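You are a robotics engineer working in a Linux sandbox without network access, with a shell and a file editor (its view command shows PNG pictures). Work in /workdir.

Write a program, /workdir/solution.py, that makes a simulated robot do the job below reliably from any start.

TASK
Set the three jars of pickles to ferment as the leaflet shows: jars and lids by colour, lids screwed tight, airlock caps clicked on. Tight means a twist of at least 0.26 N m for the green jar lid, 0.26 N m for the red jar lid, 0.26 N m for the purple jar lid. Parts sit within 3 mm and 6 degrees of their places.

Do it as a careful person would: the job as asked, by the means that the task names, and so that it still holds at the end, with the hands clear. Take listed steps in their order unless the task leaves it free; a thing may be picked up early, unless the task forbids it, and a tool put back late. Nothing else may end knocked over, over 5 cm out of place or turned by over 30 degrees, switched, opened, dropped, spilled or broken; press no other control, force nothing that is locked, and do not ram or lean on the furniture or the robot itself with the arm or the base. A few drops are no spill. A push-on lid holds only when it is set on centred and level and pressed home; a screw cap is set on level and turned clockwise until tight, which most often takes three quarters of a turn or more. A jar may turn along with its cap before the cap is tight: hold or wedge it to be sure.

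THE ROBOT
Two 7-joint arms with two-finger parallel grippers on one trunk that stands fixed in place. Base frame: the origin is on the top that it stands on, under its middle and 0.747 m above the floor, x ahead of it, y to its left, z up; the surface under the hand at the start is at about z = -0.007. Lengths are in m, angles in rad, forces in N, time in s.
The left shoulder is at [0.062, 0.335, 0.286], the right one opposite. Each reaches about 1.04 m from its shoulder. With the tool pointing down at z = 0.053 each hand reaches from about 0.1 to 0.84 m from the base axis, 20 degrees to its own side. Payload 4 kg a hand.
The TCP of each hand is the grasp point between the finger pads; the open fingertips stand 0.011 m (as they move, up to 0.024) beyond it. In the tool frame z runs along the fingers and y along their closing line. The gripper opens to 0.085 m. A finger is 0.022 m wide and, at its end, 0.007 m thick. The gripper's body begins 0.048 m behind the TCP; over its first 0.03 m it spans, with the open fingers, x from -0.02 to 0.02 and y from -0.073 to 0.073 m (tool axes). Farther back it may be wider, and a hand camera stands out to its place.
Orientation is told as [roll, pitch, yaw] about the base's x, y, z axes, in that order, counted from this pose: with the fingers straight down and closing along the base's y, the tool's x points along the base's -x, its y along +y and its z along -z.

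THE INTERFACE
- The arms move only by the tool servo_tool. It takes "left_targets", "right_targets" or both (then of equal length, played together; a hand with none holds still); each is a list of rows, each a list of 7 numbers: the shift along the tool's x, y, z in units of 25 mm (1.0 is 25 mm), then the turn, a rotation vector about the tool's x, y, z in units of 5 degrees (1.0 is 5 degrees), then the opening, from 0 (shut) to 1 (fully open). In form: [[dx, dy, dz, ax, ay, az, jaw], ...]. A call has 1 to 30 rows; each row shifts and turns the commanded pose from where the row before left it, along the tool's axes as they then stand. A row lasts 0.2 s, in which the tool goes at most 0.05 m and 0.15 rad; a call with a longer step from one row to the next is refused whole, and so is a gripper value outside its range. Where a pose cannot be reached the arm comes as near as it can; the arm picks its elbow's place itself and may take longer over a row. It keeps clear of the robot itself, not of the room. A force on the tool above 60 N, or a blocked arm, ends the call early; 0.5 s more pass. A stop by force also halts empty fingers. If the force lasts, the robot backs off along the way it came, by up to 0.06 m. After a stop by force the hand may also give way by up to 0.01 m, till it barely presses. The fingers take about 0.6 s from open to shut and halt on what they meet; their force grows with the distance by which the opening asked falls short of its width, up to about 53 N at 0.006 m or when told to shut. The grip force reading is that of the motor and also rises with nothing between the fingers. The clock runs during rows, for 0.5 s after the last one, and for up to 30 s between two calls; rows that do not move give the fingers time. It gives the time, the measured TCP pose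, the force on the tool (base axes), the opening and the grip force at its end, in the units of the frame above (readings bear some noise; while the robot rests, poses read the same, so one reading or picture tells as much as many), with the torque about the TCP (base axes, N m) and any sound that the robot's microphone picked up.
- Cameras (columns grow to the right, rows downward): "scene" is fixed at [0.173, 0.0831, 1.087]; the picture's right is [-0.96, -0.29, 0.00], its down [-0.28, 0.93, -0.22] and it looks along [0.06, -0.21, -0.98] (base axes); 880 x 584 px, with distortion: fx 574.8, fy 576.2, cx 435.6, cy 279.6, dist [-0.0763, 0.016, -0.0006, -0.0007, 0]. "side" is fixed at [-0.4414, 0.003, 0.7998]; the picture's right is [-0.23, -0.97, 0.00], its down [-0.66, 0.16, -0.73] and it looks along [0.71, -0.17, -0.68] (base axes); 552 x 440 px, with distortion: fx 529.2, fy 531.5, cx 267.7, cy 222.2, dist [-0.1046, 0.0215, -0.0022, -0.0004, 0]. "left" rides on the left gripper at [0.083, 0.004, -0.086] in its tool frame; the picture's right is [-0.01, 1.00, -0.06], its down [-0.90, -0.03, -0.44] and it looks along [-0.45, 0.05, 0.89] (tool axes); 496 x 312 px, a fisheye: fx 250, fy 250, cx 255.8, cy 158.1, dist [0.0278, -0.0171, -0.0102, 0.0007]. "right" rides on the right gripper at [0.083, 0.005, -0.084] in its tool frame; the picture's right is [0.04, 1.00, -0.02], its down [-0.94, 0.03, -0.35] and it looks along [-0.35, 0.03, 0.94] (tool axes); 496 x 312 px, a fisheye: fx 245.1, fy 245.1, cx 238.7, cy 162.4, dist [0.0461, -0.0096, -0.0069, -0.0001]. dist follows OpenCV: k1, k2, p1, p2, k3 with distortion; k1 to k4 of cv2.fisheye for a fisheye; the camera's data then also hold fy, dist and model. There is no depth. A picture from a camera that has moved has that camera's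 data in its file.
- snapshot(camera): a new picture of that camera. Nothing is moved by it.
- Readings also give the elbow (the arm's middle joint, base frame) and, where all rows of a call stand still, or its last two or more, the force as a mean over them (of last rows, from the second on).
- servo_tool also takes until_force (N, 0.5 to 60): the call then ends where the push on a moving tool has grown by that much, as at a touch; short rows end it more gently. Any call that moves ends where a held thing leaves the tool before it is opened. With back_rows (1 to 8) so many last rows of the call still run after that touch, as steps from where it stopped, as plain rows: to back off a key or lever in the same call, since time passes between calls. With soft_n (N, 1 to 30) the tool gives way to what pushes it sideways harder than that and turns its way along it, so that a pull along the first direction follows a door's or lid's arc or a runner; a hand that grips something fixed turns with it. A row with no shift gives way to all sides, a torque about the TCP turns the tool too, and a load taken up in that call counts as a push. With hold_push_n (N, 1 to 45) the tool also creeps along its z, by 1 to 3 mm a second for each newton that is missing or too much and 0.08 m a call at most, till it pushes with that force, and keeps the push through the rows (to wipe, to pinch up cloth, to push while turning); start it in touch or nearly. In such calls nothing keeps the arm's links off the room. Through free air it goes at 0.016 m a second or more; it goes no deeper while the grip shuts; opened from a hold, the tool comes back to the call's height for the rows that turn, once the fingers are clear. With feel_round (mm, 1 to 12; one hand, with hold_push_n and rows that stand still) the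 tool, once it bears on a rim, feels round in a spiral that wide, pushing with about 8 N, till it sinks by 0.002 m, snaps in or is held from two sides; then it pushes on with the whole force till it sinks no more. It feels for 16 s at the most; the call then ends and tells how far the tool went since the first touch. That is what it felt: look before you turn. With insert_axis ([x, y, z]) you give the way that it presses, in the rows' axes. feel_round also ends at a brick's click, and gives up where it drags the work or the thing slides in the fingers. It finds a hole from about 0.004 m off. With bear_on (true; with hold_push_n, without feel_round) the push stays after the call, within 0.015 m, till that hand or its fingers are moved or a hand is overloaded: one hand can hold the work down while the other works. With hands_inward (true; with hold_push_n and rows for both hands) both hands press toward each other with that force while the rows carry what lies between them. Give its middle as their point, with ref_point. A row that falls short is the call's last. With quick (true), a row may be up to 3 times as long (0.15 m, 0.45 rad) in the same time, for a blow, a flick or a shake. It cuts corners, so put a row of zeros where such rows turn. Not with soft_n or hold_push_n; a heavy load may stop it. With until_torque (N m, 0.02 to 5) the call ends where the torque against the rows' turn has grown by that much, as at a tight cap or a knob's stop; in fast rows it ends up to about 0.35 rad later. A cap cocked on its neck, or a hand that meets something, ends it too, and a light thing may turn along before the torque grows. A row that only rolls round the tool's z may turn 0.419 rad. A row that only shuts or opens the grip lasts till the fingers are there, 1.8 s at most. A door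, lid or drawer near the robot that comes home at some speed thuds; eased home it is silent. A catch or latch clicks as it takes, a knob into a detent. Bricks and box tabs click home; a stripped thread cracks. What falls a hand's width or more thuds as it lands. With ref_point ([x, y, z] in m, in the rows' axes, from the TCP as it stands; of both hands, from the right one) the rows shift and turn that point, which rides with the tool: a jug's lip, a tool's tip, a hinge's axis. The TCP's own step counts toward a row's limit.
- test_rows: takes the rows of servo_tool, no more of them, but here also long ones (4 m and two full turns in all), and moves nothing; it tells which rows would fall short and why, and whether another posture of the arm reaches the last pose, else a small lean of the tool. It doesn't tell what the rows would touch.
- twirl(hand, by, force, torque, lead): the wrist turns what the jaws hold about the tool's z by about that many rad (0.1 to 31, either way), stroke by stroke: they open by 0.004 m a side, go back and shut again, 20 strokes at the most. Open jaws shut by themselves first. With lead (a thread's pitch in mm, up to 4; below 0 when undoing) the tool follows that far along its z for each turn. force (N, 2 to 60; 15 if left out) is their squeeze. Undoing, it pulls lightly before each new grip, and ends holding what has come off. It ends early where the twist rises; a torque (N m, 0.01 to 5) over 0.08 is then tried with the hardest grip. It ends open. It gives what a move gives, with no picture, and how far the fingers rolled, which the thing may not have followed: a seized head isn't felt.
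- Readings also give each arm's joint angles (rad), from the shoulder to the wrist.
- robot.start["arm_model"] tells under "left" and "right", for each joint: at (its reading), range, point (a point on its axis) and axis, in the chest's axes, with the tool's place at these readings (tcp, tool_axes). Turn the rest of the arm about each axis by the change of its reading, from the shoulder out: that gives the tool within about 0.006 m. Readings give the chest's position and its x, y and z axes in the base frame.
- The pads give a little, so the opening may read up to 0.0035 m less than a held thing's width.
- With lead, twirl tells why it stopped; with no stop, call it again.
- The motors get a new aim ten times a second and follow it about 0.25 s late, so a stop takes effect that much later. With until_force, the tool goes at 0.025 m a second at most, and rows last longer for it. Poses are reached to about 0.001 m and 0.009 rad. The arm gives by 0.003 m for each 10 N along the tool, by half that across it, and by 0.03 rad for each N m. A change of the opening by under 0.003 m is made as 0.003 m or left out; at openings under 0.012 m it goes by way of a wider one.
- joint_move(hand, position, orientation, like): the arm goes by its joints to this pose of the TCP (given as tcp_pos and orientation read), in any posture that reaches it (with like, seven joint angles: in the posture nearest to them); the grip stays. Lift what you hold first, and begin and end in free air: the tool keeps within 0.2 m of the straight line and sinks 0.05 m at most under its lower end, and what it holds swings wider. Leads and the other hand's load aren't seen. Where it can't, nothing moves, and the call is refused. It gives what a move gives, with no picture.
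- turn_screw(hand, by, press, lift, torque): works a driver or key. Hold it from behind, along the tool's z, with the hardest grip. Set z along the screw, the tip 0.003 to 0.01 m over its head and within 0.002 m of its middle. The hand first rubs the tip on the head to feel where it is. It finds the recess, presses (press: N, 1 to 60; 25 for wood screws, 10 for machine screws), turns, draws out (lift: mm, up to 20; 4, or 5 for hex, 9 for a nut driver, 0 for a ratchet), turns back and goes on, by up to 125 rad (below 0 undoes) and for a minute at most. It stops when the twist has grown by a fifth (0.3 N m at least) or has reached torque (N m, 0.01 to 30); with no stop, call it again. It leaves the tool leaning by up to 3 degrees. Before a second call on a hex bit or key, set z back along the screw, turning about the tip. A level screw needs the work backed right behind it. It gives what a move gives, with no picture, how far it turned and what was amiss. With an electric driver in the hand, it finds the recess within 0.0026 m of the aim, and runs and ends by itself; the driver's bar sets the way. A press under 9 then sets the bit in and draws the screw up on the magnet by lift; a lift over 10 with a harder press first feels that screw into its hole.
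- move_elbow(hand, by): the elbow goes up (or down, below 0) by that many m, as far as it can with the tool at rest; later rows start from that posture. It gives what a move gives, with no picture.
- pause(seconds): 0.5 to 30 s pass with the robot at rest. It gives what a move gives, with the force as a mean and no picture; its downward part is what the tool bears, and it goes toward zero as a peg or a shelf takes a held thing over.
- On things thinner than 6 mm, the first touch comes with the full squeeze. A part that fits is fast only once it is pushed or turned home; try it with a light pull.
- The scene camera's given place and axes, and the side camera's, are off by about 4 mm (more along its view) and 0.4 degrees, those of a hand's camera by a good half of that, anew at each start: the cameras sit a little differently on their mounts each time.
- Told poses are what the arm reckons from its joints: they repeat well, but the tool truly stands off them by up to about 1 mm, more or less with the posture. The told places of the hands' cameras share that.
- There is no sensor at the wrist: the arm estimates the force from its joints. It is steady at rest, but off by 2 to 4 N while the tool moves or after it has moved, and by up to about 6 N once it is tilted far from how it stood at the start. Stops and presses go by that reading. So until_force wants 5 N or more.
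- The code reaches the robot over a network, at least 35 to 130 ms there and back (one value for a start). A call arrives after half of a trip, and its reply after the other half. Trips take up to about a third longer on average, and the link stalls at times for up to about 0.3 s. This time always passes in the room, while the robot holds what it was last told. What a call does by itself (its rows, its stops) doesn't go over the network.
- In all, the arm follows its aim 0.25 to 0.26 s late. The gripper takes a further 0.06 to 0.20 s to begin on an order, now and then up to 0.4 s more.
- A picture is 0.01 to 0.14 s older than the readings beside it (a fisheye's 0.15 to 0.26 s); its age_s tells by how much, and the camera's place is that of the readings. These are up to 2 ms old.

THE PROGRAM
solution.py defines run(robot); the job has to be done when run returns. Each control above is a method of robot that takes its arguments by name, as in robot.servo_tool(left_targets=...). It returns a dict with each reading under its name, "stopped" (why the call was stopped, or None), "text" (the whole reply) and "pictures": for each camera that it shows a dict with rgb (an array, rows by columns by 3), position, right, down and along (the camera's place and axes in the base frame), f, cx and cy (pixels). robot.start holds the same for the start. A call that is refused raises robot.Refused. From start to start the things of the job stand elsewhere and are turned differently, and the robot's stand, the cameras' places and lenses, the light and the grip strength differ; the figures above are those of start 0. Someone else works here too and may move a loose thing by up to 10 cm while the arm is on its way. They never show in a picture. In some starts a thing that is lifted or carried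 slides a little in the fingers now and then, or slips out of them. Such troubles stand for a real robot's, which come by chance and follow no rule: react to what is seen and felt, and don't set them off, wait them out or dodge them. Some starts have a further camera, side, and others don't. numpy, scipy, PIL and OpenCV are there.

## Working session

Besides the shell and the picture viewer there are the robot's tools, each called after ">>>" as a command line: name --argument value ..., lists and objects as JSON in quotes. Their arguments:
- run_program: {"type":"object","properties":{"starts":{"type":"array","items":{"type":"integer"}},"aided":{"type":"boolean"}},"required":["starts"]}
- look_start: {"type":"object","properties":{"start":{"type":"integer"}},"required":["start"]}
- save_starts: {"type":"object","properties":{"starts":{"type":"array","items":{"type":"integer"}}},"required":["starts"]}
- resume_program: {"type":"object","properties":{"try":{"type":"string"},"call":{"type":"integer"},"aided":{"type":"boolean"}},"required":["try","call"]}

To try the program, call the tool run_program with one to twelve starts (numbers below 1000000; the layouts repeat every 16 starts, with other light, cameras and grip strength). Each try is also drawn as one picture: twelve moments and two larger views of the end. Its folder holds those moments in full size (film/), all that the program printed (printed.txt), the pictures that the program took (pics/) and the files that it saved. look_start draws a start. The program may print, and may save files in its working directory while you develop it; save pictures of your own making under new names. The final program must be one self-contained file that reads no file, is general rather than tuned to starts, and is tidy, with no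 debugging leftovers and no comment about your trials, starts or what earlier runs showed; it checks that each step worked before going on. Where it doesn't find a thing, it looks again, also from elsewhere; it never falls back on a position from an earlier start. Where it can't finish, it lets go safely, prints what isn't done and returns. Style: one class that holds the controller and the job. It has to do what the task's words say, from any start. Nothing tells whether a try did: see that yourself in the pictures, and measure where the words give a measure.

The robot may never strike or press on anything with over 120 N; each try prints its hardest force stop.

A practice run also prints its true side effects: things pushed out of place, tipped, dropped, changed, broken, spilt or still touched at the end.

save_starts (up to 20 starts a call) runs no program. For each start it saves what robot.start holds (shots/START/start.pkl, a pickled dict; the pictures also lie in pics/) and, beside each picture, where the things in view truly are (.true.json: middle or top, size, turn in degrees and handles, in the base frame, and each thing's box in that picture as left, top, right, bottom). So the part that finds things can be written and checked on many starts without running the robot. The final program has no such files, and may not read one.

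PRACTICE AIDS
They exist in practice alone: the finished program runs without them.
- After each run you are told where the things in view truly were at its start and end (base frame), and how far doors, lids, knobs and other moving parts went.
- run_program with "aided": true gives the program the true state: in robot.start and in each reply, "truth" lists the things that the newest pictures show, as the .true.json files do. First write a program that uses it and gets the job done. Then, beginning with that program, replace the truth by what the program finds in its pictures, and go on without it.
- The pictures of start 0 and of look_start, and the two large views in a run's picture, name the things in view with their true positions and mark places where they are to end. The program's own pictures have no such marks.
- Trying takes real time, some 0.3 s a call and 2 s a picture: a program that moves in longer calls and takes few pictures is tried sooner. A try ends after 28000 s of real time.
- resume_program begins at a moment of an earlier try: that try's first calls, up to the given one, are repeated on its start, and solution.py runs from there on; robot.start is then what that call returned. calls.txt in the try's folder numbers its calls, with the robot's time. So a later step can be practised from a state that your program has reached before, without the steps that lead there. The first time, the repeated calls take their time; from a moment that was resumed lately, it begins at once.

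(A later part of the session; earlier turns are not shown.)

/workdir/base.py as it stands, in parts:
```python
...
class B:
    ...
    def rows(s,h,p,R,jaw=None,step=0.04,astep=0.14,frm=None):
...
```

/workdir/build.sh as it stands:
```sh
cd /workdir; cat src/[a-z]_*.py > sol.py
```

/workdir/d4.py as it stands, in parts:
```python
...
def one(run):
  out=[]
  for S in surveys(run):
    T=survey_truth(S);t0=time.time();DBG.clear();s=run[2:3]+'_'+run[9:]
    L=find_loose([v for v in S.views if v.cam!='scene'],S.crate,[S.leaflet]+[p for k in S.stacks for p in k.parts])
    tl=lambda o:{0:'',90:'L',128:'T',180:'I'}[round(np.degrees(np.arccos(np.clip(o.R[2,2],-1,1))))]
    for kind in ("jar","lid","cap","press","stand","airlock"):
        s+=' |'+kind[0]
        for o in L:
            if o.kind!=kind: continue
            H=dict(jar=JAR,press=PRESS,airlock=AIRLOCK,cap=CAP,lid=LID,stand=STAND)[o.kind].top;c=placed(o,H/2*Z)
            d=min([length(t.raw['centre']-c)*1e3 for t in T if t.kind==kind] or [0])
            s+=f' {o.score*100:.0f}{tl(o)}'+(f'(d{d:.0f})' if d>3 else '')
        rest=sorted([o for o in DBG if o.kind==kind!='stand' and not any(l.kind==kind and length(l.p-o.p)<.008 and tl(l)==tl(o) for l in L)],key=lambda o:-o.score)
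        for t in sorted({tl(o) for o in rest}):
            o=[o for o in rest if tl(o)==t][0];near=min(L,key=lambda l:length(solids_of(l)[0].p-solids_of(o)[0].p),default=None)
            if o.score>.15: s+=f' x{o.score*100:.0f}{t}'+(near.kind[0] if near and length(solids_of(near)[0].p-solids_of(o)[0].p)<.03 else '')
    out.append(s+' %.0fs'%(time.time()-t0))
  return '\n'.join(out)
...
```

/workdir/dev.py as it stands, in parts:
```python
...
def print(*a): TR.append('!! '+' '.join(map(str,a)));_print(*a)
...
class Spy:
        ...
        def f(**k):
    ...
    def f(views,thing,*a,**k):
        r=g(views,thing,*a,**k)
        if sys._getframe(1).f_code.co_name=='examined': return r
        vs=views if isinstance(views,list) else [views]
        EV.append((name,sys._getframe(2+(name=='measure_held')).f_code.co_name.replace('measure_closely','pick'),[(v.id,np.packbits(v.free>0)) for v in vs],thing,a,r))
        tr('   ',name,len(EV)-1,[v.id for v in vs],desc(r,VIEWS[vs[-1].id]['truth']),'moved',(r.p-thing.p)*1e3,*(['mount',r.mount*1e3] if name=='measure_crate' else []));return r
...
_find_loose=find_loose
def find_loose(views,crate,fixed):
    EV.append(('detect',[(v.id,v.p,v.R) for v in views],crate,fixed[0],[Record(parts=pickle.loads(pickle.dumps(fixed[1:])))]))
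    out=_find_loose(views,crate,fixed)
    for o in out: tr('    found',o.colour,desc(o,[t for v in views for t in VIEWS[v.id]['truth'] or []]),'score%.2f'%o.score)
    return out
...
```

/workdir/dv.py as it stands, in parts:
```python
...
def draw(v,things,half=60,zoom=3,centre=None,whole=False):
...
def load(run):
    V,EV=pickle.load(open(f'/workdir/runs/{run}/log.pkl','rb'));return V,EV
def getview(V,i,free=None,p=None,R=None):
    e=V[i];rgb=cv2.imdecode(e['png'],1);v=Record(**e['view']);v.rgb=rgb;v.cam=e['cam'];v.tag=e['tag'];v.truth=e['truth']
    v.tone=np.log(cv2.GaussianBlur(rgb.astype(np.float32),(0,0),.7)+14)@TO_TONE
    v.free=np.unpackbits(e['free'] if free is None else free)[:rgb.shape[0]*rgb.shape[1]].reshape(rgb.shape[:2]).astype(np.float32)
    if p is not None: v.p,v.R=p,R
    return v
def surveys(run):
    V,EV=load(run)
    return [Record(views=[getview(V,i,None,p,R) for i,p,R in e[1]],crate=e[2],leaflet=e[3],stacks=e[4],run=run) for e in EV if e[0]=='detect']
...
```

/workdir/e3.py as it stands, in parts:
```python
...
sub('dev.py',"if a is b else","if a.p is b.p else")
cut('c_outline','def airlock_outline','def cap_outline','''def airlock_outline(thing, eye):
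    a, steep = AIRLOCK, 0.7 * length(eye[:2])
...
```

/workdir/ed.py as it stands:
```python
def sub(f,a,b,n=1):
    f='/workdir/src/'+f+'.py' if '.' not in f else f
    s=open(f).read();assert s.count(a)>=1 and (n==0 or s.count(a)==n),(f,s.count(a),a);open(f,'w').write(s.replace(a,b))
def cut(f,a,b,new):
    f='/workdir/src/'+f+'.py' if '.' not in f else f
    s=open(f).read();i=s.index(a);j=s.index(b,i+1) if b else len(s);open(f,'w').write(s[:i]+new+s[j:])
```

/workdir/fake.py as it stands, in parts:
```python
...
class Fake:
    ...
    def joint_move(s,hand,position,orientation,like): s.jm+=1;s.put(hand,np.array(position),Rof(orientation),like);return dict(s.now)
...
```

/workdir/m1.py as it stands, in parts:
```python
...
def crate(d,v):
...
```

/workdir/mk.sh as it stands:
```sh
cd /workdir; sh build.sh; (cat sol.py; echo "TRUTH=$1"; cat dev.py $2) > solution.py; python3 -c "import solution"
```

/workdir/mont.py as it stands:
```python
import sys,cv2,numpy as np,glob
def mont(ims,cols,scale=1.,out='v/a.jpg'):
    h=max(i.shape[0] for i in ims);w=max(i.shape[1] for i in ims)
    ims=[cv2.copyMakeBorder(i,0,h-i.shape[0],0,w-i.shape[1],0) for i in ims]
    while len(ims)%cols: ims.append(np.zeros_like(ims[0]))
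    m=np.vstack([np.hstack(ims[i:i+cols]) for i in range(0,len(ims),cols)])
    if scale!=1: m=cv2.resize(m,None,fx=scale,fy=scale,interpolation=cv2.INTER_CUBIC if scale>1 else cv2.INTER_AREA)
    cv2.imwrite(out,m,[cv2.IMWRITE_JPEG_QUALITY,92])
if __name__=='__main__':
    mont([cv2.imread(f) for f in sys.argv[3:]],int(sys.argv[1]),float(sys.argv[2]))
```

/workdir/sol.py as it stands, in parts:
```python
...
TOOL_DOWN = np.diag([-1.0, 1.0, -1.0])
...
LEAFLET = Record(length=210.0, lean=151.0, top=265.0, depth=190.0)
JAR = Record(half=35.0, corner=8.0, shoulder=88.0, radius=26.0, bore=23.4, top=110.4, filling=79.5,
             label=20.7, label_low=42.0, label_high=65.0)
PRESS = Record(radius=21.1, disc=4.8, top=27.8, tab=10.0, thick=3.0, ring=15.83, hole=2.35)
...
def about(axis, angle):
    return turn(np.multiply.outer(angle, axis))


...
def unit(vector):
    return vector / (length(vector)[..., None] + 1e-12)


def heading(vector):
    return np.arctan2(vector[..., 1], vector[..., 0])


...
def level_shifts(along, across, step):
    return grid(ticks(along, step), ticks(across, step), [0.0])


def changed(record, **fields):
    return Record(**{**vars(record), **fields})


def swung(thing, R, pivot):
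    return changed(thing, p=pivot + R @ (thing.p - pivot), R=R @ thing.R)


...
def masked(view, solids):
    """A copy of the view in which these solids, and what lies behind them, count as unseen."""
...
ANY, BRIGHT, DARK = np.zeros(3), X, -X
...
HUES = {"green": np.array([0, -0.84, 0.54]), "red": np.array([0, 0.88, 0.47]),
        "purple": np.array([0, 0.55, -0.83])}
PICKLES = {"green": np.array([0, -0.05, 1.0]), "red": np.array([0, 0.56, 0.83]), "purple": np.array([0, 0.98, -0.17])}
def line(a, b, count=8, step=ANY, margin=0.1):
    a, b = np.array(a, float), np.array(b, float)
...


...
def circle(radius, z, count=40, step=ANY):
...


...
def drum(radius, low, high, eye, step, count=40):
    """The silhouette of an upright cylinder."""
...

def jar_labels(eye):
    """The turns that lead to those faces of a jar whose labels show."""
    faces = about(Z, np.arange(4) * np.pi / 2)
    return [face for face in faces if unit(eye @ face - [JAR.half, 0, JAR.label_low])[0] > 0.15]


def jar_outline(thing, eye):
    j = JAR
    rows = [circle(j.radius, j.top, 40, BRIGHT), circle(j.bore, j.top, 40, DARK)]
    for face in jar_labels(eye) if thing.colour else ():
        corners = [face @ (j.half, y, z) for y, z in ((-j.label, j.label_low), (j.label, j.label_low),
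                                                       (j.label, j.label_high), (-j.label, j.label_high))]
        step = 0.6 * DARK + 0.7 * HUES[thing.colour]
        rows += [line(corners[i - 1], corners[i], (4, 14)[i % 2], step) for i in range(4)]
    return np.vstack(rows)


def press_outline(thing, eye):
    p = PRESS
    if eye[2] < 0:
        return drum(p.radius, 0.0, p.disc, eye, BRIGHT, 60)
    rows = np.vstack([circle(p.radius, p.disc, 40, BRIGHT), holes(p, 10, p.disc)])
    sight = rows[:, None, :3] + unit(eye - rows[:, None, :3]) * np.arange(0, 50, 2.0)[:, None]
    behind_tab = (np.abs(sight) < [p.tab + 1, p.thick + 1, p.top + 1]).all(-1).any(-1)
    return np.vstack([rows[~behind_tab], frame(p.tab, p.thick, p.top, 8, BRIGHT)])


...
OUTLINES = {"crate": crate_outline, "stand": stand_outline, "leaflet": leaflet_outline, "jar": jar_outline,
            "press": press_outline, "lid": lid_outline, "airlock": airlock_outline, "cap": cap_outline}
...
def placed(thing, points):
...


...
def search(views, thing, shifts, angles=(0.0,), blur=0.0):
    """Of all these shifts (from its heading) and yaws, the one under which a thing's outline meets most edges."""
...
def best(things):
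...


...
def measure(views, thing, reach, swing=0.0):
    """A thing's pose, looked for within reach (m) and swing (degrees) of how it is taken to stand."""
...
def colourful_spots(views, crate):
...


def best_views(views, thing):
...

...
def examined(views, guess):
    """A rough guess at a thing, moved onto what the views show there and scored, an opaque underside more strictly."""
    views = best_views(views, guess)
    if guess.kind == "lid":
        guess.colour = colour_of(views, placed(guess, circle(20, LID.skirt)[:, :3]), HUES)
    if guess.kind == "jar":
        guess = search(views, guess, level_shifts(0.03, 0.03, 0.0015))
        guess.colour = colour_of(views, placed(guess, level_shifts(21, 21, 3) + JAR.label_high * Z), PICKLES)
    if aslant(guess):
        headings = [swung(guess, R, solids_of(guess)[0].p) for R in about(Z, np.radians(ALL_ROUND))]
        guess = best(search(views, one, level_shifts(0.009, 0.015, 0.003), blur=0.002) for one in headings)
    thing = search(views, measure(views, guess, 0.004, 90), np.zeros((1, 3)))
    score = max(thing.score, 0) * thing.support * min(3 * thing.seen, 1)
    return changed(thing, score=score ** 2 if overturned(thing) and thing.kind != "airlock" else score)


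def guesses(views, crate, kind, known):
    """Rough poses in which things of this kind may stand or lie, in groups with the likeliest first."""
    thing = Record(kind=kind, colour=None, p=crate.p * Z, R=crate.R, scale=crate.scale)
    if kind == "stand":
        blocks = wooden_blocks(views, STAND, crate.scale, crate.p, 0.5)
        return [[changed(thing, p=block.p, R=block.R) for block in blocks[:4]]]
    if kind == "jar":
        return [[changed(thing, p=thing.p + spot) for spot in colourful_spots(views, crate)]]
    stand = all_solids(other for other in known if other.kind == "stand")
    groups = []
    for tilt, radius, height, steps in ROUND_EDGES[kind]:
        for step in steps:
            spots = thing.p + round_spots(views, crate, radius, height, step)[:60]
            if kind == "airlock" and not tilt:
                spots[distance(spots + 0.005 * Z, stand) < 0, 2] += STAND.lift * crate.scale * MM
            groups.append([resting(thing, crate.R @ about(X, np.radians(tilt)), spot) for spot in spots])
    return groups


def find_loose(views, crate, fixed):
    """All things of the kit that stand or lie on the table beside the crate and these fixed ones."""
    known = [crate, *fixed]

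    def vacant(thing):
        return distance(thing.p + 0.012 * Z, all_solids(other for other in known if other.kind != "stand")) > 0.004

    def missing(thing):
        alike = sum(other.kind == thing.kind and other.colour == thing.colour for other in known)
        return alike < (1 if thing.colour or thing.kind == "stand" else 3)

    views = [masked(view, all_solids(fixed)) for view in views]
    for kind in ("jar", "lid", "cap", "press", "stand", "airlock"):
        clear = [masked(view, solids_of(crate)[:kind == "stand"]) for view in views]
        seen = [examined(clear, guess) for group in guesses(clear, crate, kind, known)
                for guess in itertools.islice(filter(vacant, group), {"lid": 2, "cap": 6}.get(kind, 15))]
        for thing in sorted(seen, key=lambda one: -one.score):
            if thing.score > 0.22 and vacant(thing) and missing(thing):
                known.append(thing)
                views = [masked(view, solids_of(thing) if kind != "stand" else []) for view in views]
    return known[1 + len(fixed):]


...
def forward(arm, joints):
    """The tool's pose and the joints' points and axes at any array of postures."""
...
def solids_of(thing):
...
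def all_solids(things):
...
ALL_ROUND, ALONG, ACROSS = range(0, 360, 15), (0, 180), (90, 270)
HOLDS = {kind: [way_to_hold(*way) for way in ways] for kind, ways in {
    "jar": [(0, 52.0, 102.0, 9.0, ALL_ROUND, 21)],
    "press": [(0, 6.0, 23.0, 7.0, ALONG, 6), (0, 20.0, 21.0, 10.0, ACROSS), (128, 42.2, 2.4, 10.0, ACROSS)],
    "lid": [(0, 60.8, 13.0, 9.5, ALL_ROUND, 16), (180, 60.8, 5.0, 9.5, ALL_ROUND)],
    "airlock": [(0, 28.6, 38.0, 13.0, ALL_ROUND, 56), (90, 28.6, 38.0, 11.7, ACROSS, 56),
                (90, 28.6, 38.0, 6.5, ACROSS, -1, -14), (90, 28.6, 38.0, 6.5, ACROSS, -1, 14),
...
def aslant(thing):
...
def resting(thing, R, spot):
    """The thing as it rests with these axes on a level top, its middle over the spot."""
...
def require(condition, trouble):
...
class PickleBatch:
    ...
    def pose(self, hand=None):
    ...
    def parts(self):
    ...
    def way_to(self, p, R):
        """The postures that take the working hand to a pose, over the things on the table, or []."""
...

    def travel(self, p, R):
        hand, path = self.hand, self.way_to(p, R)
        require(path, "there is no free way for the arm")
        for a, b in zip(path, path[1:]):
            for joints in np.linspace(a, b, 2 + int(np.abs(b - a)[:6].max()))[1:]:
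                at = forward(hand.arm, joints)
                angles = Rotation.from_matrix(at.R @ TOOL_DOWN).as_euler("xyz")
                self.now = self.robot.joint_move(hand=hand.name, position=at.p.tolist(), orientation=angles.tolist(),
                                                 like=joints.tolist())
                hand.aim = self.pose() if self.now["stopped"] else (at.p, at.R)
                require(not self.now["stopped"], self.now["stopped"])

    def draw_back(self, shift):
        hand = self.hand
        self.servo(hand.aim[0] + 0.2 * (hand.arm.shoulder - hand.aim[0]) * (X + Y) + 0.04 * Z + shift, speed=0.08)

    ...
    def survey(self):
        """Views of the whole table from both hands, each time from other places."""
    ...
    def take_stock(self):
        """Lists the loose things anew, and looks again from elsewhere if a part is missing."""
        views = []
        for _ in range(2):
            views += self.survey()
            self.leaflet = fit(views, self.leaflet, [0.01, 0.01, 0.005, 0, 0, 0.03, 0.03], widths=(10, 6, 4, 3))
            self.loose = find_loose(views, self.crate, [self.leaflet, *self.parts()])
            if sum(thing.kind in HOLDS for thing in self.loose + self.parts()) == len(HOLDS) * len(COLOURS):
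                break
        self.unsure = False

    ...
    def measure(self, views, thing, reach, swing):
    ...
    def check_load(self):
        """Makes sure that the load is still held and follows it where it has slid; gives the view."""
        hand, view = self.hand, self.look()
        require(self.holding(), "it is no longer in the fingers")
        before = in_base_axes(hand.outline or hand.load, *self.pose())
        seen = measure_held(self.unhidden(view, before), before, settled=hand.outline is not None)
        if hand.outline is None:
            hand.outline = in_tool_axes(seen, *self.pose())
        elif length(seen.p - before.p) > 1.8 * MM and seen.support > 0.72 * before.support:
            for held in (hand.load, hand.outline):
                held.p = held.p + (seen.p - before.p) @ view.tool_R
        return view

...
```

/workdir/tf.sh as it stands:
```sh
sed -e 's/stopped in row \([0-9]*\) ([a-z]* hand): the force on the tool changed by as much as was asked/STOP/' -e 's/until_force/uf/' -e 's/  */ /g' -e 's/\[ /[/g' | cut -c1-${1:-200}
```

View /workdir/v/a.jpg

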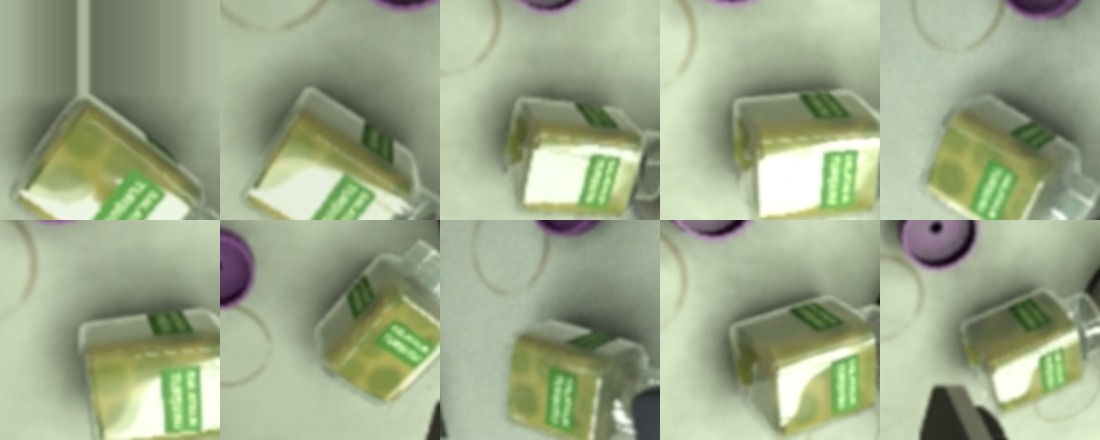

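```bash
cd /workdir && cp -r src src_bak4 && cat > e6.py <<'EOF'
from ed import *
# lying jar
sub('c_outline','''        rows += [line(corners[i - 1], corners[i], (4, 14)[i % 2], step) for i in range(4)]
''','''        rows += [line(corners[i - 1], corners[i], (4, 14)[i % 2], step) for i in range(4)]
    if aslant(thing):
        rows[:2] = [drum(j.radius, j.shoulder + 4, j.top, eye, ANY), drum(j.inner, j.floor, j.filling, eye, PICKLES[thing.colour])]
''')
sub('a_head','''JAR = Record(half=35.0, corner=8.0, shoulder=88.0, radius=26.0, bore=23.4, top=110.4, filling=79.5,
             label=20.7,''','''JAR = Record(half=35.0, corner=8.0, shoulder=88.0, radius=26.0, bore=23.4, top=110.4, inner=32.0, floor=4.0,
             filling=79.5, label=20.7,''')
sub('f_plan','''"jar": [(0, 52.0, 102.0, 9.0, ALL_ROUND, 21)],''','''"jar": [(0, 52.0, 102.0, 9.0, ALL_ROUND, 21), (90, 70.0, 68.0, 6.0, ACROSS, 56)],''')
sub('d_find','''        return [[changed(thing, p=thing.p + spot) for spot in colourful_spots(views, crate)]]
''','''        spots = thing.p + colourful_spots(views, crate)
        return [[resting(thing, crate.R @ hold.stance, spot) for spot in spots] for hold in HOLDS[kind]]
''')
sub('d_find','''        guess = search(views, guess, level_shifts(0.03, 0.03, 0.0015))
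''','''        guess = guess if aslant(guess) else search(views, guess, level_shifts(0.03, 0.03, 0.0015))
''')
# false slides
sub('g_job','seen.support > 0.72 * before.support','seen.support > max(0.72 * before.support, 0.5)')
# refused joint moves
cut('g_job','''    def travel(self''','''    def draw_back''','''    def swing_arm(self, start, end, splits=3):
        """Moves the working arm by its joints, in halves where the move is long or refused."""
        hand, at = self.hand, forward(self.hand.arm, end)
        angles = Rotation.from_matrix(at.R @ TOOL_DOWN).as_euler("xyz")
        try:
            self.now = self.robot.joint_move(hand=hand.name, position=at.p.tolist(), orientation=angles.tolist(),
                                             like=end.tolist())
        except self.robot.Refused as refusal:
            require(splits, refusal)
            self.swing_arm(start, (start + end) / 2, splits - 1)
            self.swing_arm((start + end) / 2, end, splits - 1)
        hand.aim = self.pose() if self.now["stopped"] else (at.p, at.R)
        require(not self.now["stopped"], self.now["stopped"])

    def travel(self, p, R):
        path = self.way_to(p, R)
        require(path, "there is no free way for the arm")
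        for a, b in zip(path, path[1:]):
            for start, end in itertools.pairwise(np.linspace(a, b, 2 + int(np.abs(b - a)[:6].max()))):
                self.swing_arm(start, end)

'''.replace('where the move is long or refused','where the whole move is refused'))
EOF
python3 e6.py; sh build.sh; cat > s15.py <<'EOF'
from dv import *;import sol
S=surveys('015_start59')[3:5]
pickle.dump(S,open('v/lyingjar.pkl','wb'))
EOF
cat > s16.py <<'EOF'
from dv import *;import sol
ims=[]
for S in pickle.load(open('v/lyingjar.pkl','rb')):
    views=[masked(v,solids_of(S.leaflet)) for v in S.views];t0=time.time()
    G=guesses(views,S.crate,'jar',[S.crate])
    for g in G:
        R=[examined(views,x) for x in g[:15]]
        for x,r in zip(g,R): print(solids_of(x)[0].p,solids_of(r)[0].p,r.colour,'%.0f'%np.degrees(heading(r.R[:,0])),'%.2f %.2f'%(r.support,r.score))
        print(time.time()-t0)
    r=best(R);f=examined(views,swung(r,about(Z,np.pi),placed(r,53.5*Z)))
    vs=best_views(views,r);f=measure(vs,swung(r,about(Z,np.pi),placed(r,53.5*Z)),.004,9);print('flip',f.support,f.score)
    ims+=[draw(v,r,60,3) for v in vs[:4]]
mont(ims,4,1)
EOF
export OMP_NUM_THREADS=1; cat > s15.py <<'EOF'
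from dv import *
V,EV=load('015_start59')
S=[Record(views=[getview(V,i,None,p,R) for i,p,R in e[1]],crate=e[2],leaflet=e[3],stacks=e[4]) for e in [e for e in EV if e[0]=='detect'][3:6:2]]
pickle.dump(S,open('v/lyingjar.pkl','wb'))
EOF
python3 s15.py; python3 s16.py
```

```text
[0.32  0.199 0.037] [0.319 0.199 0.038] purple -59 0.81 0.64
[0.079 0.103 0.037] [0.077 0.074 0.037] green -42 0.21 0.03
[0.382 0.061 0.037] [0.378 0.056 0.037] red -65 0.78 0.63
[ 0.95  -0.127  0.037] [ 0.942 -0.084  0.037] red -59 0.00 0.00
[ 0.45  -0.169  0.037] [ 0.465 -0.186  0.037] red -96 0.15 0.02
[ 0.325 -0.039  0.037] [ 0.336 -0.067  0.037] red -31 0.17 0.02
[ 0.613 -0.38   0.037] [ 0.592 -0.39   0.037] red -13 0.09 0.00
[ 0.569 -0.305  0.037] [ 0.581 -0.334  0.037] red -29 0.10 0.01
[ 0.279 -0.354  0.037] [ 0.282 -0.389  0.037] red -68 0.11 0.01
[0.203 0.1   0.037] [0.218 0.08  0.037] purple -61 0.11 0.01
[0.21  0.569 0.037] [0.241 0.587 0.037] red -44 0.11 0.01
[-0.042  0.312  0.037] [-0.032  0.353  0.037] red -25 0.09 0.01
[ 1.051 -0.223  0.037] [ 1.063 -0.261  0.037] red -25 0.13 0.02
[ 0.408 -0.3    0.037] [ 0.401 -0.305  0.037] green -60 0.16 0.02
7.603746175765991
[0.32  0.199 0.029] [0.319 0.188 0.029] purple -179 0.20 0.04
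[0.079 0.103 0.029] [0.067 0.107 0.029] green -43 0.25 0.06
[0.382 0.061 0.029] [0.384 0.056 0.029] red -75 0.21 0.06
[ 0.95  -0.127  0.029] [ 0.936 -0.109  0.029] green 69 0.18 0.04
[ 0.45  -0.169  0.029] [ 0.464 -0.161  0.029] red -44 0.22 0.06
[ 0.325 -0.039  0.029] [ 0.318 -0.024  0.029] red -133 0.22 0.06
[ 0.613 -0.38   0.029] [ 0.61  -0.375  0.029] red -160 0.19 0.05
[ 0.569 -0.305  0.029] [ 0.569 -0.295  0.029] red 37 0.18 0.04
[ 0.279 -0.354  0.029] [ 0.268 -0.369  0.029] red 172 0.12 0.02
[0.203 0.1   0.029] [0.203 0.094 0.029] purple -152 0.16 0.04
[0.21  0.569 0.029] [0.204 0.592 0.029] green -132 0.18 0.03
[-0.042  0.312  0.029] [-0.039  0.327  0.029] purple -136 0.17 0.04
[ 1.051 -0.223  0.029] [ 1.045 -0.173  0.029] red -125 0.12 0.02
[ 0.408 -0.3    0.029] [ 0.408 -0.297  0.029] green 131 0.15 0.03
16.601664066314697
flip 0.2855530338930157 0.27146814005354636
[0.32  0.199 0.037] [0.32  0.199 0.037] purple -59 0.76 0.55
[0.38  0.058 0.037] [0.378 0.057 0.037] red -64 0.77 0.58
[0.07  0.105 0.037] [0.059 0.077 0.037] green -89 0.18 0.02
[ 0.941 -0.118  0.037] [ 0.911 -0.112  0.037] red -74 0.12 0.01
[0.074 0.433 0.037] [0.072 0.398 0.037] red -62 0.11 0.01
[ 0.325 -0.022  0.037] [ 0.327 -0.056  0.037] red -33 0.16 0.02
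[ 0.464 -0.155  0.037] [ 0.437 -0.156  0.037] red -42 0.13 0.01
[ 0.409 -0.102  0.037] [ 0.405 -0.125  0.037] red -46 0.15 0.02
[0.562 0.244 0.037] [0.568 0.195 0.037] red -41 0.04 0.00
[0.121 0.483 0.037] [0.133 0.523 0.037] green -53 0.13 0.01
[0.212 0.578 0.037] [0.162 0.578 0.037] red -14 0.12 0.02
[0.368 0.429 0.037] [0.399 0.44  0.037] red -40 0.14 0.02
[-0.285  0.057  0.037] [-0.28   0.103  0.037] red 19 0.05 0.00
[-0.061  0.292  0.037] [-0.091  0.302  0.037] red -43 0.06 0.00
[0.305 0.49  0.037] [0.286 0.495 0.037] red -98 0.07 0.01
7.001004457473755
[0.32  0.199 0.029] [0.318 0.212 0.029] purple 8 0.22 0.05
[0.38  0.058 0.029] [0.381 0.056 0.029] red -68 0.26 0.08
[0.07  0.105 0.029] [0.062 0.107 0.029] green -18 0.58 0.30
[ 0.941 -0.118  0.029] [ 0.926 -0.122  0.029] green -28 0.16 0.03
[0.074 0.433 0.029] [0.068 0.434 0.029] red -136 0.23 0.05
[ 0.325 -0.022  0.029] [ 0.323 -0.01   0.029] red 150 0.23 0.07
[ 0.464 -0.155  0.029] [ 0.482 -0.149  0.029] red -62 0.23 0.06
[ 0.409 -0.102  0.029] [ 0.413 -0.099  0.029] red 144 0.22 0.06
[0.562 0.244 0.029] [0.57  0.207 0.029] green 43 0.00 0.00
[0.121 0.483 0.029] [0.112 0.478 0.029] green -143 0.18 0.03
[0.212 0.578 0.029] [0.211 0.581 0.029] green -98 0.09 0.01
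[0.368 0.429 0.029] [0.339 0.439 0.029] green -172 0.08 0.01
[-0.285  0.057  0.029] [-0.3    0.075  0.029] purple -104 0.08 0.01
[-0.061  0.292  0.029] [-0.066  0.312  0.029] purple -149 0.14 0.02
[0.305 0.49  0.029] [0.293 0.48  0.029] green 179 0.08 0.01
16.272146463394165
flip 0.4742767967321663 0.42379966224807697
```

View /workdir/v/a.jpg

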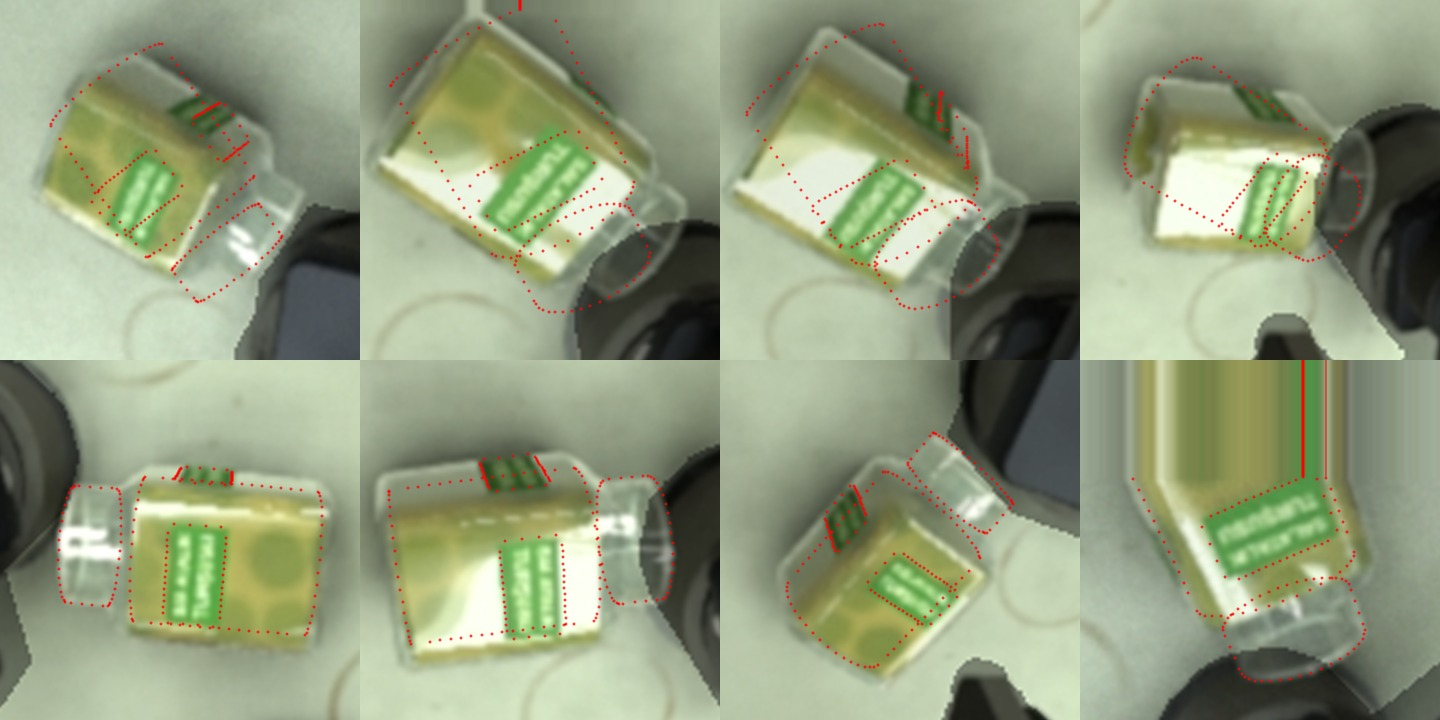

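```bash
cd /workdir && cat > e7.py <<'EOF'
from ed import *
cut('c_outline','def jar_labels','def press_outline','''def panel(face, out, half, low, high, counts, step):
    """An upright rectangle this far out on the side that the turn face leads to."""
    corners = [face @ (out, y, z) for y, z in ((-half, low), (half, low), (half, high), (-half, high))]
    return np.vstack([line(corners[i - 1], corners[i], counts[i % 2], step) for i in range(4)])


def jar_outline(thing, eye):
    j, faces = JAR, about(Z, np.arange(4) * np.pi / 2)
    rows = [circle(j.radius, j.top, 40, BRIGHT), circle(j.bore, j.top, 40, DARK)]
    if aslant(thing):
        rows = [drum(j.radius, j.shoulder + 4, j.top, eye, ANY, 24),
                panel(faces[1], j.half - 6, j.half - 2, 3, j.filling, (10, 10), PICKLES[thing.colour])]
    for face in faces if thing.colour else ():
        if unit(eye @ face - [j.half, 0, j.label_low])[0] > 0.15:
            step = 0.6 * DARK + 0.7 * HUES[thing.colour]
            rows.append(panel(face, j.half, j.label, j.label_low, j.label_high, (4, 14), step))
    return np.vstack(rows)


''')
sub('a_head','''top=110.4, inner=32.0, floor=4.0,
             filling=79.5, label=20.7,''','''top=110.4, filling=79.5,
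             label=20.7,''')
sub('d_find','''        guess = best(search(views, one, level_shifts(0.009, 0.015, 0.003), blur=0.002) for one in headings)
''','''        shifts = level_shifts(*((0.024, 0.024) if guess.kind == "jar" else (0.009, 0.015)), 0.003)
        guess = best(search(views, one, shifts, blur=0.002) for one in headings)
''')
sub('d_find','{"lid": 2, "cap": 6}','{"jar": 10, "lid": 2, "cap": 6}')
EOF
python3 e7.py; sh build.sh; grep -n jar_labels sol.py; export OMP_NUM_THREADS=1; sed -i 's/g\[:15\]/g[:6]/' s16.py; python3 s16.py
```

```text
[0.32  0.199 0.037] [0.319 0.199 0.038] purple -59 0.81 0.64
[0.079 0.103 0.037] [0.077 0.074 0.037] green -42 0.21 0.03
[0.382 0.061 0.037] [0.378 0.056 0.037] red -65 0.78 0.63
[ 0.95  -0.127  0.037] [ 0.942 -0.084  0.037] red -59 0.00 0.00
[ 0.45  -0.169  0.037] [ 0.465 -0.186  0.037] red -96 0.15 0.02
[ 0.325 -0.039  0.037] [ 0.336 -0.067  0.037] red -31 0.17 0.02
3.669013023376465
[0.32  0.199 0.029] [0.317 0.215 0.029] purple -152 0.23 0.05
[0.079 0.103 0.029] [0.062 0.105 0.029] green -18 0.66 0.34
[0.382 0.061 0.029] [0.383 0.07  0.029] red 12 0.21 0.06
[ 0.95  -0.127  0.029] [ 0.935 -0.095  0.029] green 59 0.24 0.03
[ 0.45  -0.169  0.029] [ 0.446 -0.189  0.029] red 133 0.22 0.06
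[ 0.325 -0.039  0.029] [ 0.317 -0.022  0.029] red -132 0.23 0.06
10.077280282974243
flip 0.6195383711920956 0.5594799736500385
[0.32  0.199 0.037] [0.32  0.199 0.037] purple -59 0.76 0.55
[0.38  0.058 0.037] [0.378 0.057 0.037] red -64 0.77 0.58
[0.07  0.105 0.037] [0.059 0.077 0.037] green -89 0.18 0.02
[ 0.941 -0.118  0.037] [ 0.911 -0.112  0.037] red -74 0.12 0.01
[0.074 0.433 0.037] [0.072 0.398 0.037] red -62 0.11 0.01
[ 0.325 -0.022  0.037] [ 0.327 -0.056  0.037] red -33 0.16 0.02
3.006091833114624
[0.32  0.199 0.029] [0.326 0.22  0.029] purple -177 0.23 0.06
[0.38  0.058 0.029] [0.379 0.061 0.029] red 124 0.22 0.07
[0.07  0.105 0.029] [0.062 0.106 0.029] green -18 0.69 0.42
[ 0.941 -0.118  0.029] [ 0.925 -0.121  0.029] green -26 0.21 0.05
[0.074 0.433 0.029] [0.038 0.444 0.029] red -153 0.17 0.04
[ 0.325 -0.022  0.029] [ 0.321 -0.011  0.029] red 150 0.22 0.06
9.251254081726074
flip 0.6148016921512713 0.562737489350994
```

View /workdir/v/a.jpg

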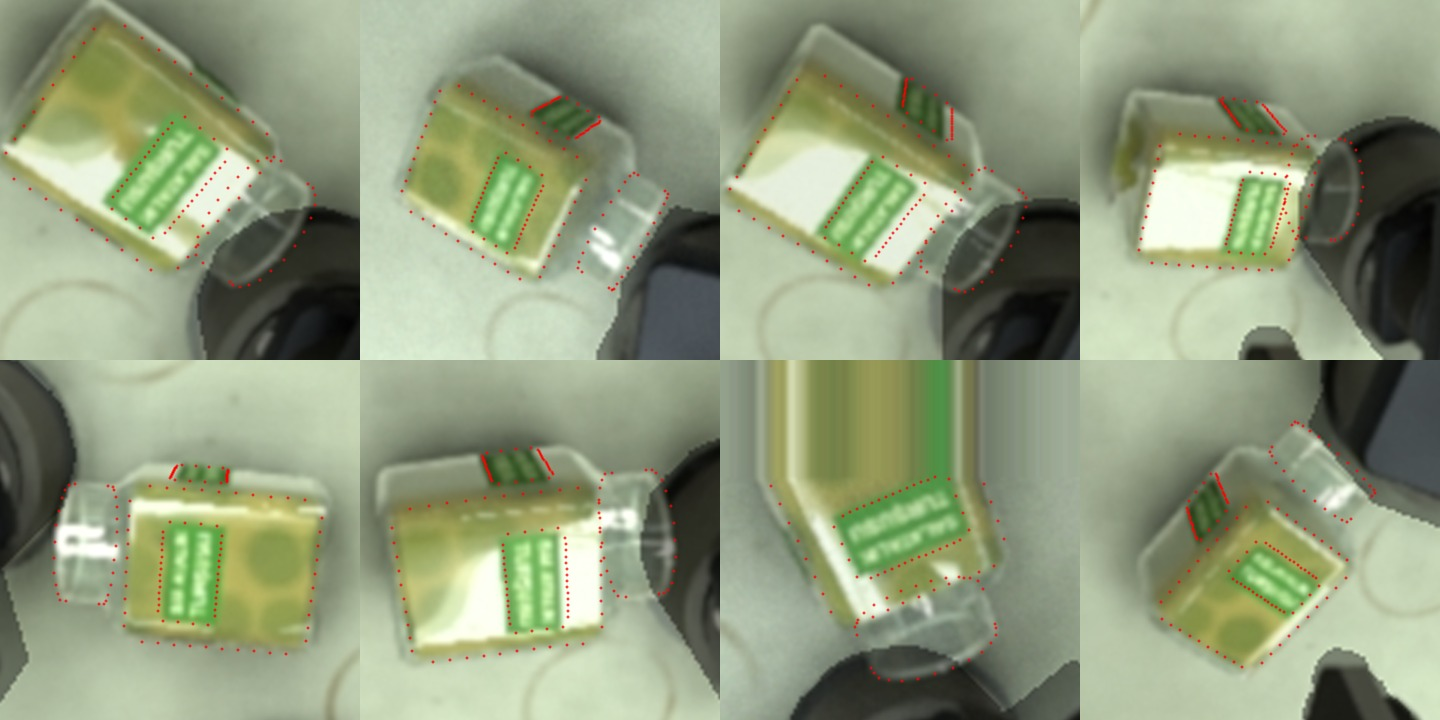

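```bash
cd /workdir && export OMP_NUM_THREADS=1; cat > s17.py <<'EOF'
from dv import *;import sol
SS=pickle.load(open('v/lyingjar.pkl','rb'))
def mk(counts,lab,neck,out,half,lo,hi):
    def f(thing,eye):
        j, faces = JAR, about(Z, np.arange(4) * np.pi / 2)
        rows=[panel(faces[1],out,half,lo,hi,counts,PICKLES[thing.colour])]
        if neck: rows.append(drum(j.radius, j.shoulder + 4, j.top, eye, ANY, neck))
        for face in faces:
            if unit(eye @ face - [j.half, 0, j.label_low])[0] > 0.15: rows.append(panel(face,j.half,*lab,(4,14),.6*DARK+.7*HUES[thing.colour]))
        return np.vstack(rows)
    return f
for a in [((10,10),(20.7,42,65),24,29,33,3,79.5),((10,20),(20.7,42,65),0,29,33,3,79.5),((10,20),(22.5,42,63),0,29,33,3,79.5),((10,20),(22.5,41,62),0,29,33,3,79.5),((10,20),(22.5,41,62),0,29,33,2,81),((10,20),(20.7,42,65),0,29,33,4,82),((10,20),(20.7,42,65),0,29,34,5,83),((10,20),(20.7,42,65),0,31,33,4,82)]:
    OUTLINES['jar']=mk(*a);s=str(a)
    for S in SS:
        t=resting(Record(kind='jar',colour='green',scale=S.crate.scale),about(Z,np.radians(-18))@about(X,np.pi/2),np.r_[.062,.106,S.crate.p[2]])
        vs=best_views(S.views,t)
        for x in (t,swung(t,about(Z,np.pi),placed(t,53.5*Z)),swung(t,about(Z,np.pi),placed(t,42*Z))):
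            f=search(vs,measure(vs,x,.004,9),np.zeros((1,3)));s+=' %.2f/%.2f'%(f.support,f.support*f.score)
            if x is t: s+=str(f.p[:2]*1e3)
    print(s)
EOF
python3 s17.py
```

```text
((10, 10), (20.7, 42, 65), 24, 29, 33, 3, 79.5) 0.67/0.36[ 74.167 144.442] 0.62/0.29 0.36/0.09 0.69/0.42[ 74.257 144.866] 0.61/0.30 0.37/0.12
((10, 20), (20.7, 42, 65), 0, 29, 33, 3, 79.5) 0.66/0.37[ 74.45  144.655] 0.62/0.26 0.36/0.07 0.71/0.44[ 74.306 144.872] 0.61/0.29 0.34/0.10
((10, 20), (22.5, 42, 63), 0, 29, 33, 3, 79.5) 0.61/0.35[ 74.142 144.837] 0.55/0.23 0.35/0.07 0.65/0.41[ 74.234 144.984] 0.52/0.24 0.34/0.09
((10, 20), (22.5, 41, 62), 0, 29, 33, 3, 79.5) 0.57/0.32[ 73.651 144.212] 0.54/0.23 0.36/0.07 0.63/0.39[ 74.045 144.658] 0.52/0.24 0.35/0.10
((10, 20), (22.5, 41, 62), 0, 29, 33, 2, 81) 0.62/0.36[ 74.009 143.876] 0.54/0.23 0.36/0.08 0.63/0.40[ 73.965 144.065] 0.52/0.24 0.34/0.10
((10, 20), (20.7, 42, 65), 0, 29, 33, 4, 82) 0.64/0.35[ 74.244 144.791] 0.61/0.26 0.36/0.09 0.71/0.46[ 74.481 145.267] 0.61/0.29 0.32/0.10
((10, 20), (20.7, 42, 65), 0, 29, 34, 5, 83) 0.62/0.30[ 74.208 144.57 ] 0.61/0.23 0.37/0.09 0.66/0.42[ 74.623 145.829] 0.59/0.27 0.38/0.12
((10, 20), (20.7, 42, 65), 0, 31, 33, 4, 82) 0.62/0.24[ 74.261 143.965] 0.59/0.21 0.34/0.06 0.67/0.41[ 74.32  145.135] 0.57/0.28 0.36/0.10
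```

```bash
cd /workdir && cat > e8.py <<'EOF'
from ed import *
sub('c_outline','''        rows = [drum(j.radius, j.shoulder + 4, j.top, eye, ANY, 24),
                panel(faces[1], j.half - 6, j.half - 2, 3, j.filling, (10, 10), PICKLES[thing.colour])]
''','''        rows = [panel(faces[1], j.half - 6, j.half - 2, 3, j.filling, (10, 20), PICKLES[thing.colour])]
''')
sub('d_find','''def find_loose(views, crate, fixed):
    """All things of the kit that stand or lie on the table beside the crate and these fixed ones."""
    known = [crate, *fixed]
''','''def find_loose(views, crate, fixed, lenient):
    """All things of the kit on the table beside the crate and these fixed ones; if lenient, faint ones too."""
    known, faint = [crate, *fixed], []
    views = [masked(view, all_solids(fixed)) for view in views]
''')
cut('d_find','''    views = [masked(view, all_solids(fixed)) for view in views]
    for kind''',None,'''    def admit(things, least):
        for thing in sorted(things, key=lambda one: -one.score):
            if thing.score > least and vacant(thing) and missing(thing):
                known.append(thing)
                views[:] = [masked(view, solids_of(thing) if thing.kind != "stand" else []) for view in views]

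    for kind in ("jar", "lid", "cap", "press", "stand", "airlock"):
        clear = [masked(view, solids_of(crate)[:kind == "stand"]) for view in views]
        seen = [examined(clear, guess) for group in guesses(clear, crate, kind, known)
                for guess in itertools.islice(filter(vacant, group), {"jar": 10, "lid": 2, "cap": 6}.get(kind, 15))]
        admit(seen, 0.22)
        faint += seen if lenient and kind != "stand" else []
    admit(faint, 0.1)
    return known[1 + len(fixed):]
''')
sub('g_job','''        for _ in range(2):
            views += self.survey()''','''        for again in (False, True):
            views += self.survey()''')
sub('g_job','[self.leaflet, *self.parts()])\n            if sum','[self.leaflet, *self.parts()], lenient=again)\n            if sum')
sub('/workdir/dev.py','def find_loose(views,crate,fixed):','def find_loose(views,crate,fixed,lenient):')
sub('/workdir/dev.py','_find_loose(views,crate,fixed)','_find_loose(views,crate,fixed,lenient)')
sub('/workdir/d4.py','for p in k.parts])','for p in k.parts],len(S.views)>25)')
EOF
python3 e8.py; sh mk.sh 0; grep -n "swing_arm" -A14 sol.py | head -40
```

```text
1066:    def swing_arm(self, start, end, splits=3):
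1067-        """Moves the working arm by its joints, in halves where the whole move is refused."""
1068-        hand, at = self.hand, forward(self.hand.arm, end)
1069-        angles = Rotation.from_matrix(at.R @ TOOL_DOWN).as_euler("xyz")
1070-        try:
1071-            self.now = self.robot.joint_move(hand=hand.name, position=at.p.tolist(), orientation=angles.tolist(),
1072-                                             like=end.tolist())
1073-        except self.robot.Refused as refusal:
1074-            require(splits, refusal)
1075:            self.swing_arm(start, (start + end) / 2, splits - 1)
1076:            self.swing_arm((start + end) / 2, end, splits - 1)
1077-        hand.aim = self.pose() if self.now["stopped"] else (at.p, at.R)
1078-        require(not self.now["stopped"], self.now["stopped"])
1079-
1080-    def travel(self, p, R):
1081-        path = self.way_to(p, R)
1082-        require(path, "there is no free way for the arm")
1083-        for a, b in zip(path, path[1:]):
1084-            for start, end in itertools.pairwise(np.linspace(a, b, 2 + int(np.abs(b - a)[:6].max()))):
1085:                self.swing_arm(start, end)
1086-
1087-    def draw_back(self, shift):
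1088-        hand = self.hand
1089-        self.servo(hand.aim[0] + 0.2 * (hand.arm.shoulder - hand.aim[0]) * (X + Y) + 0.04 * Z + shift, speed=0.08)
1090-
1091-    def park(self):
1092-        """Folds the working arm up over its own shoulder, always alike and with its camera away from the work."""
1093-        hand, arm = self.hand, self.hand.arm
1094-        if hand.home is None:
1095-            swing, spin = grid(ticks(0.3, 0.15), ticks(2.4, 0.4)).T
1096-            p = arm.shoulder + np.c_[0.08 * np.cos(swing), 0.08 * np.sin(swing), np.full(len(swing), 0.13)]
1097-            R = tool_axes(swing + spin + np.pi, 0 * spin)
1098-            gaps = clearance(arm, postures(arm, p, R)[0], tool_balls(FULL_OPEN), self.obstacles(hand))
1099-            choice = (np.minimum(gaps, 0.04) + 0.1 * length(p + 0.1 * R[:, :, 0] - 0.2 * X)).argmax()
```

>>> resume_program --try "015_start59" --call 373 --aided true

```text
start 59: the program ran to its end; ended at 3315 s after 1489 calls; force stops 0; side effects: pk jar0 was dropped, not set down; picture: runs/018_start59/film.png
truly, at the start (base frame, m): cucumber pickle jar middle [0.073, 0.174, 0.048], turned -28.0 degrees; pickle press middle [0.202, -0.121, 0.009], turned 70.0 degrees; airlock middle [0.469, -0.241, 0.023], turned -158.0 degrees; pepper pickle jar middle [0.378, 0.056, 0.048], turned -65.0 degrees; pickle press middle [0.455, -0.008, 0.009], turned -156.0 degrees; airlock middle [0.597, -0.332, 0.029], turned 99.0 degrees; cabbage pickle jar middle [0.32, 0.199, 0.048], turned 31.0 degrees; pickle press middle [0.43, -0.414, 0.009], turned 55.0 degrees; airlock middle [0.647, -0.316, 0.023], turned 111.0 degrees; green jar lid middle [0.418, -0.281, 0.01], turned -47.0 degrees; airlock cap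 middle [0.479, -0.342, 0.002], turned -37.0 degrees; red jar lid middle [0.261, -0.353, 0.01], turned -24.0 degrees; airlock cap middle [0.601, -0.209, 0.002], turned -70.0 degrees; purple jar lid middle [0.281, -0.157, 0.01], turned -50.0 degrees; airlock cap middle [0.761, -0.358, 0.002], turned -123.0 degrees; airlock stand middle [0.597, -0.332, 0.006], turned -63.0 degrees
truly, at the end (base frame, m): 
green jar, jar: it is not where it was
green jar, jar: it is not where it was
green jar, jar: it is not where it was
green jar, jar: it is not where it was
green jar, jar: it is not where it was
red jar, jar: it is not where it was
green jar, jar: it is not where it was
green jar, jar: it is not where it was
green jar, jar: it is not where it was
green jar, jar: it is not where it was
green jar, jar: it is not where it was
green jar: not done: jar, press, lid, airlock, cap
red jar: done
purple jar: done
parts [0, 5, 5] calls 1489 pics 377 cpu 718
```

```bash
cd /workdir && grep -n "found green jar" runs/018_start59/trace.txt | sh tf.sh | head -5; grep -n -A9 "PICK jar green" runs/018_start59/trace.txt | grep "PICK\|measure" | sh tf.sh | head -24; cat s13.py
```

```text
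61: found green jar [58.4 96.7 28.8] tilt[-18.5 -54.2] yaw-18.8 sc0.929 su0.61 se0.80 score0.34
112: found green jar [58.1 95.5 28.7] tilt[-17.3 -54.6] yaw-17.5 sc0.929 su0.51 se0.90 score0.26
164: found green jar [57.8 94.4 28.7] tilt[-17.2 -54.7] yaw-17.5 sc0.929 su0.63 se0.89 score0.23
201: found green jar [58.5 95.6 28.9] tilt[-17.8 -54.5] yaw-18.1 sc0.929 su0.63 se0.98 score0.36
252: found green jar [58.7 95.8 29. ] tilt[-16.8 -54.8] yaw-17.1 sc0.929 su0.61 se0.91 score0.33
75:PICK jar green [74.9 145.2 28.8] right lean15/105 cost7.8 DETOUR
80- measure 5 [29, 30] jar [57.7 93.7 28.8] tilt[-16. -55.] yaw-16.2 sc0.929 su0.28 se1.00 moved [-2.9 -2.3 -0. ]
81- measure 6 [29, 30] jar [57.7 93.6 28.8] tilt[-15.7 -55.1] yaw-15.9 sc0.929 su0.28 se1.00 moved [-3.1 -2.3 -0. ]
82- measure 7 [29, 30] jar [57.7 93.6 28.8] tilt[-15.7 -55.1] yaw-15.9 sc0.929 su0.28 se1.00 moved [-3.1 -2.3 -0. ]
126:PICK jar green [73.6 144.4 28.7] right lean15/105 cost9.1 DETOUR
132- measure 10 [47, 48] jar [57.7 93.6 28.7] tilt[-15.8 -55.1] yaw-16.0 sc0.929 su0.28 se1.00 moved [-1.8 -1.5 -0. ]
133- measure 11 [47, 48] jar [58. 94.1 28.7] tilt[-15.1 -55.3] yaw-15.3 sc0.929 su0.28 se1.00 moved [-2.1 -0.8 0. ]
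134- measure 12 [47, 48] jar [58. 94.1 28.7] tilt[-15.1 -55.3] yaw-15.3 sc0.929 su0.28 se1.00 moved [-2.1 -0.8 0. ]
215:PICK jar green [74.4 144.3 28.9] right lean15/105 cost9.8 DETOUR
220- measure 16 [80, 81] jar [55.5 87.5 28.9] tilt[-17. -54.7] yaw-17.2 sc0.929 su0.34 se1.00 moved [-3.7 -7.9 -0. ]
221- measure 17 [80, 81] jar [58.1 93.8 28.9] tilt[-15.3 -55.2] yaw-15.5 sc0.929 su0.27 se1.00 moved [-2.6 -1.1 -0. ]
222- measure 18 [80, 81] jar [58.1 93.8 28.9] tilt[-15.3 -55.2] yaw-15.5 sc0.929 su0.27 se1.00 moved [-2.6 -1.1 -0. ]
267:PICK jar green [73.8 144.8 29. ] right lean15/105 cost11.1 DETOUR
274- measure 21 [98, 99] jar [55.9 88. 29. ] tilt[-16.1 -55. ] yaw-16.3 sc0.929 su0.31 se1.00 moved [-3.6 -7.5 -0. ]
275- measure 22 [98, 99] jar [55.9 88. 29. ] tilt[-16.1 -55. ] yaw-16.3 sc0.929 su0.31 se1.00 moved [-3.6 -7.5 -0. ]
276- measure 23 [98, 99] jar [53.6 84.3 29. ] tilt[-19.5 -53.9] yaw-19.9 sc0.929 su0.33 se1.00 moved [-2.7 -12.3 -0.1]
322:PICK jar green [74.1 144.7 29.1] right lean15/105 cost12.1 DETOUR
328- measure 26 [116, 117] jar [55.4 88. 29.1] tilt[-17.4 -54.6] yaw-17.7 sc0.929 su0.33 se1.00 moved [-3.2 -7.9 -0. ]
329- measure 27 [116, 117] jar [58.2 94.2 29.1] tilt[-14.4 -55.5] yaw-14.5 sc0.929 su0.28 se1.00 moved [-3.1 -0.9 -0. ]
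330- measure 28 [116, 117] jar [58.2 94.2 29.1] tilt[-14.4 -55.5] yaw-14.5 sc0.929 su0.28 se1.00 moved [-3.1 -0.9 -0. ]
935:PICK jar green [74.5 144.5 28.9] right lean15/105 cost12.8 DETOUR
940- measure 137 [258, 259] jar [54.9 88.9 28.9] tilt[-18.2 -54.3] yaw-18.5 sc0.929 su0.29 se1.00 moved [-3.4 -7. 0. ]
941- measure 138 [258, 259] jar [54.9 88.9 28.9] tilt[-18.2 -54.3] yaw-18.5 sc0.929 su0.29 se1.00 moved [-3.4 -7. 0. ]
942- measure 139 [258, 259] jar [54. 85.5 28.9] tilt[-22. -52.9] yaw-22.5 sc0.929 su0.30 se1.00 moved [-0.8 -11.7 -0. ]
from dv import *
ims=[]
for a in sys.argv[1:]:
    run,ks=a.split(':');V,EV=load(run)
    for k in ks.split(','):
        e=EV[int(k)];ims+=[draw(getview(V,*e[2][-1]),e[3],half=75,zoom=2)]
mont(ims,4,1)
```

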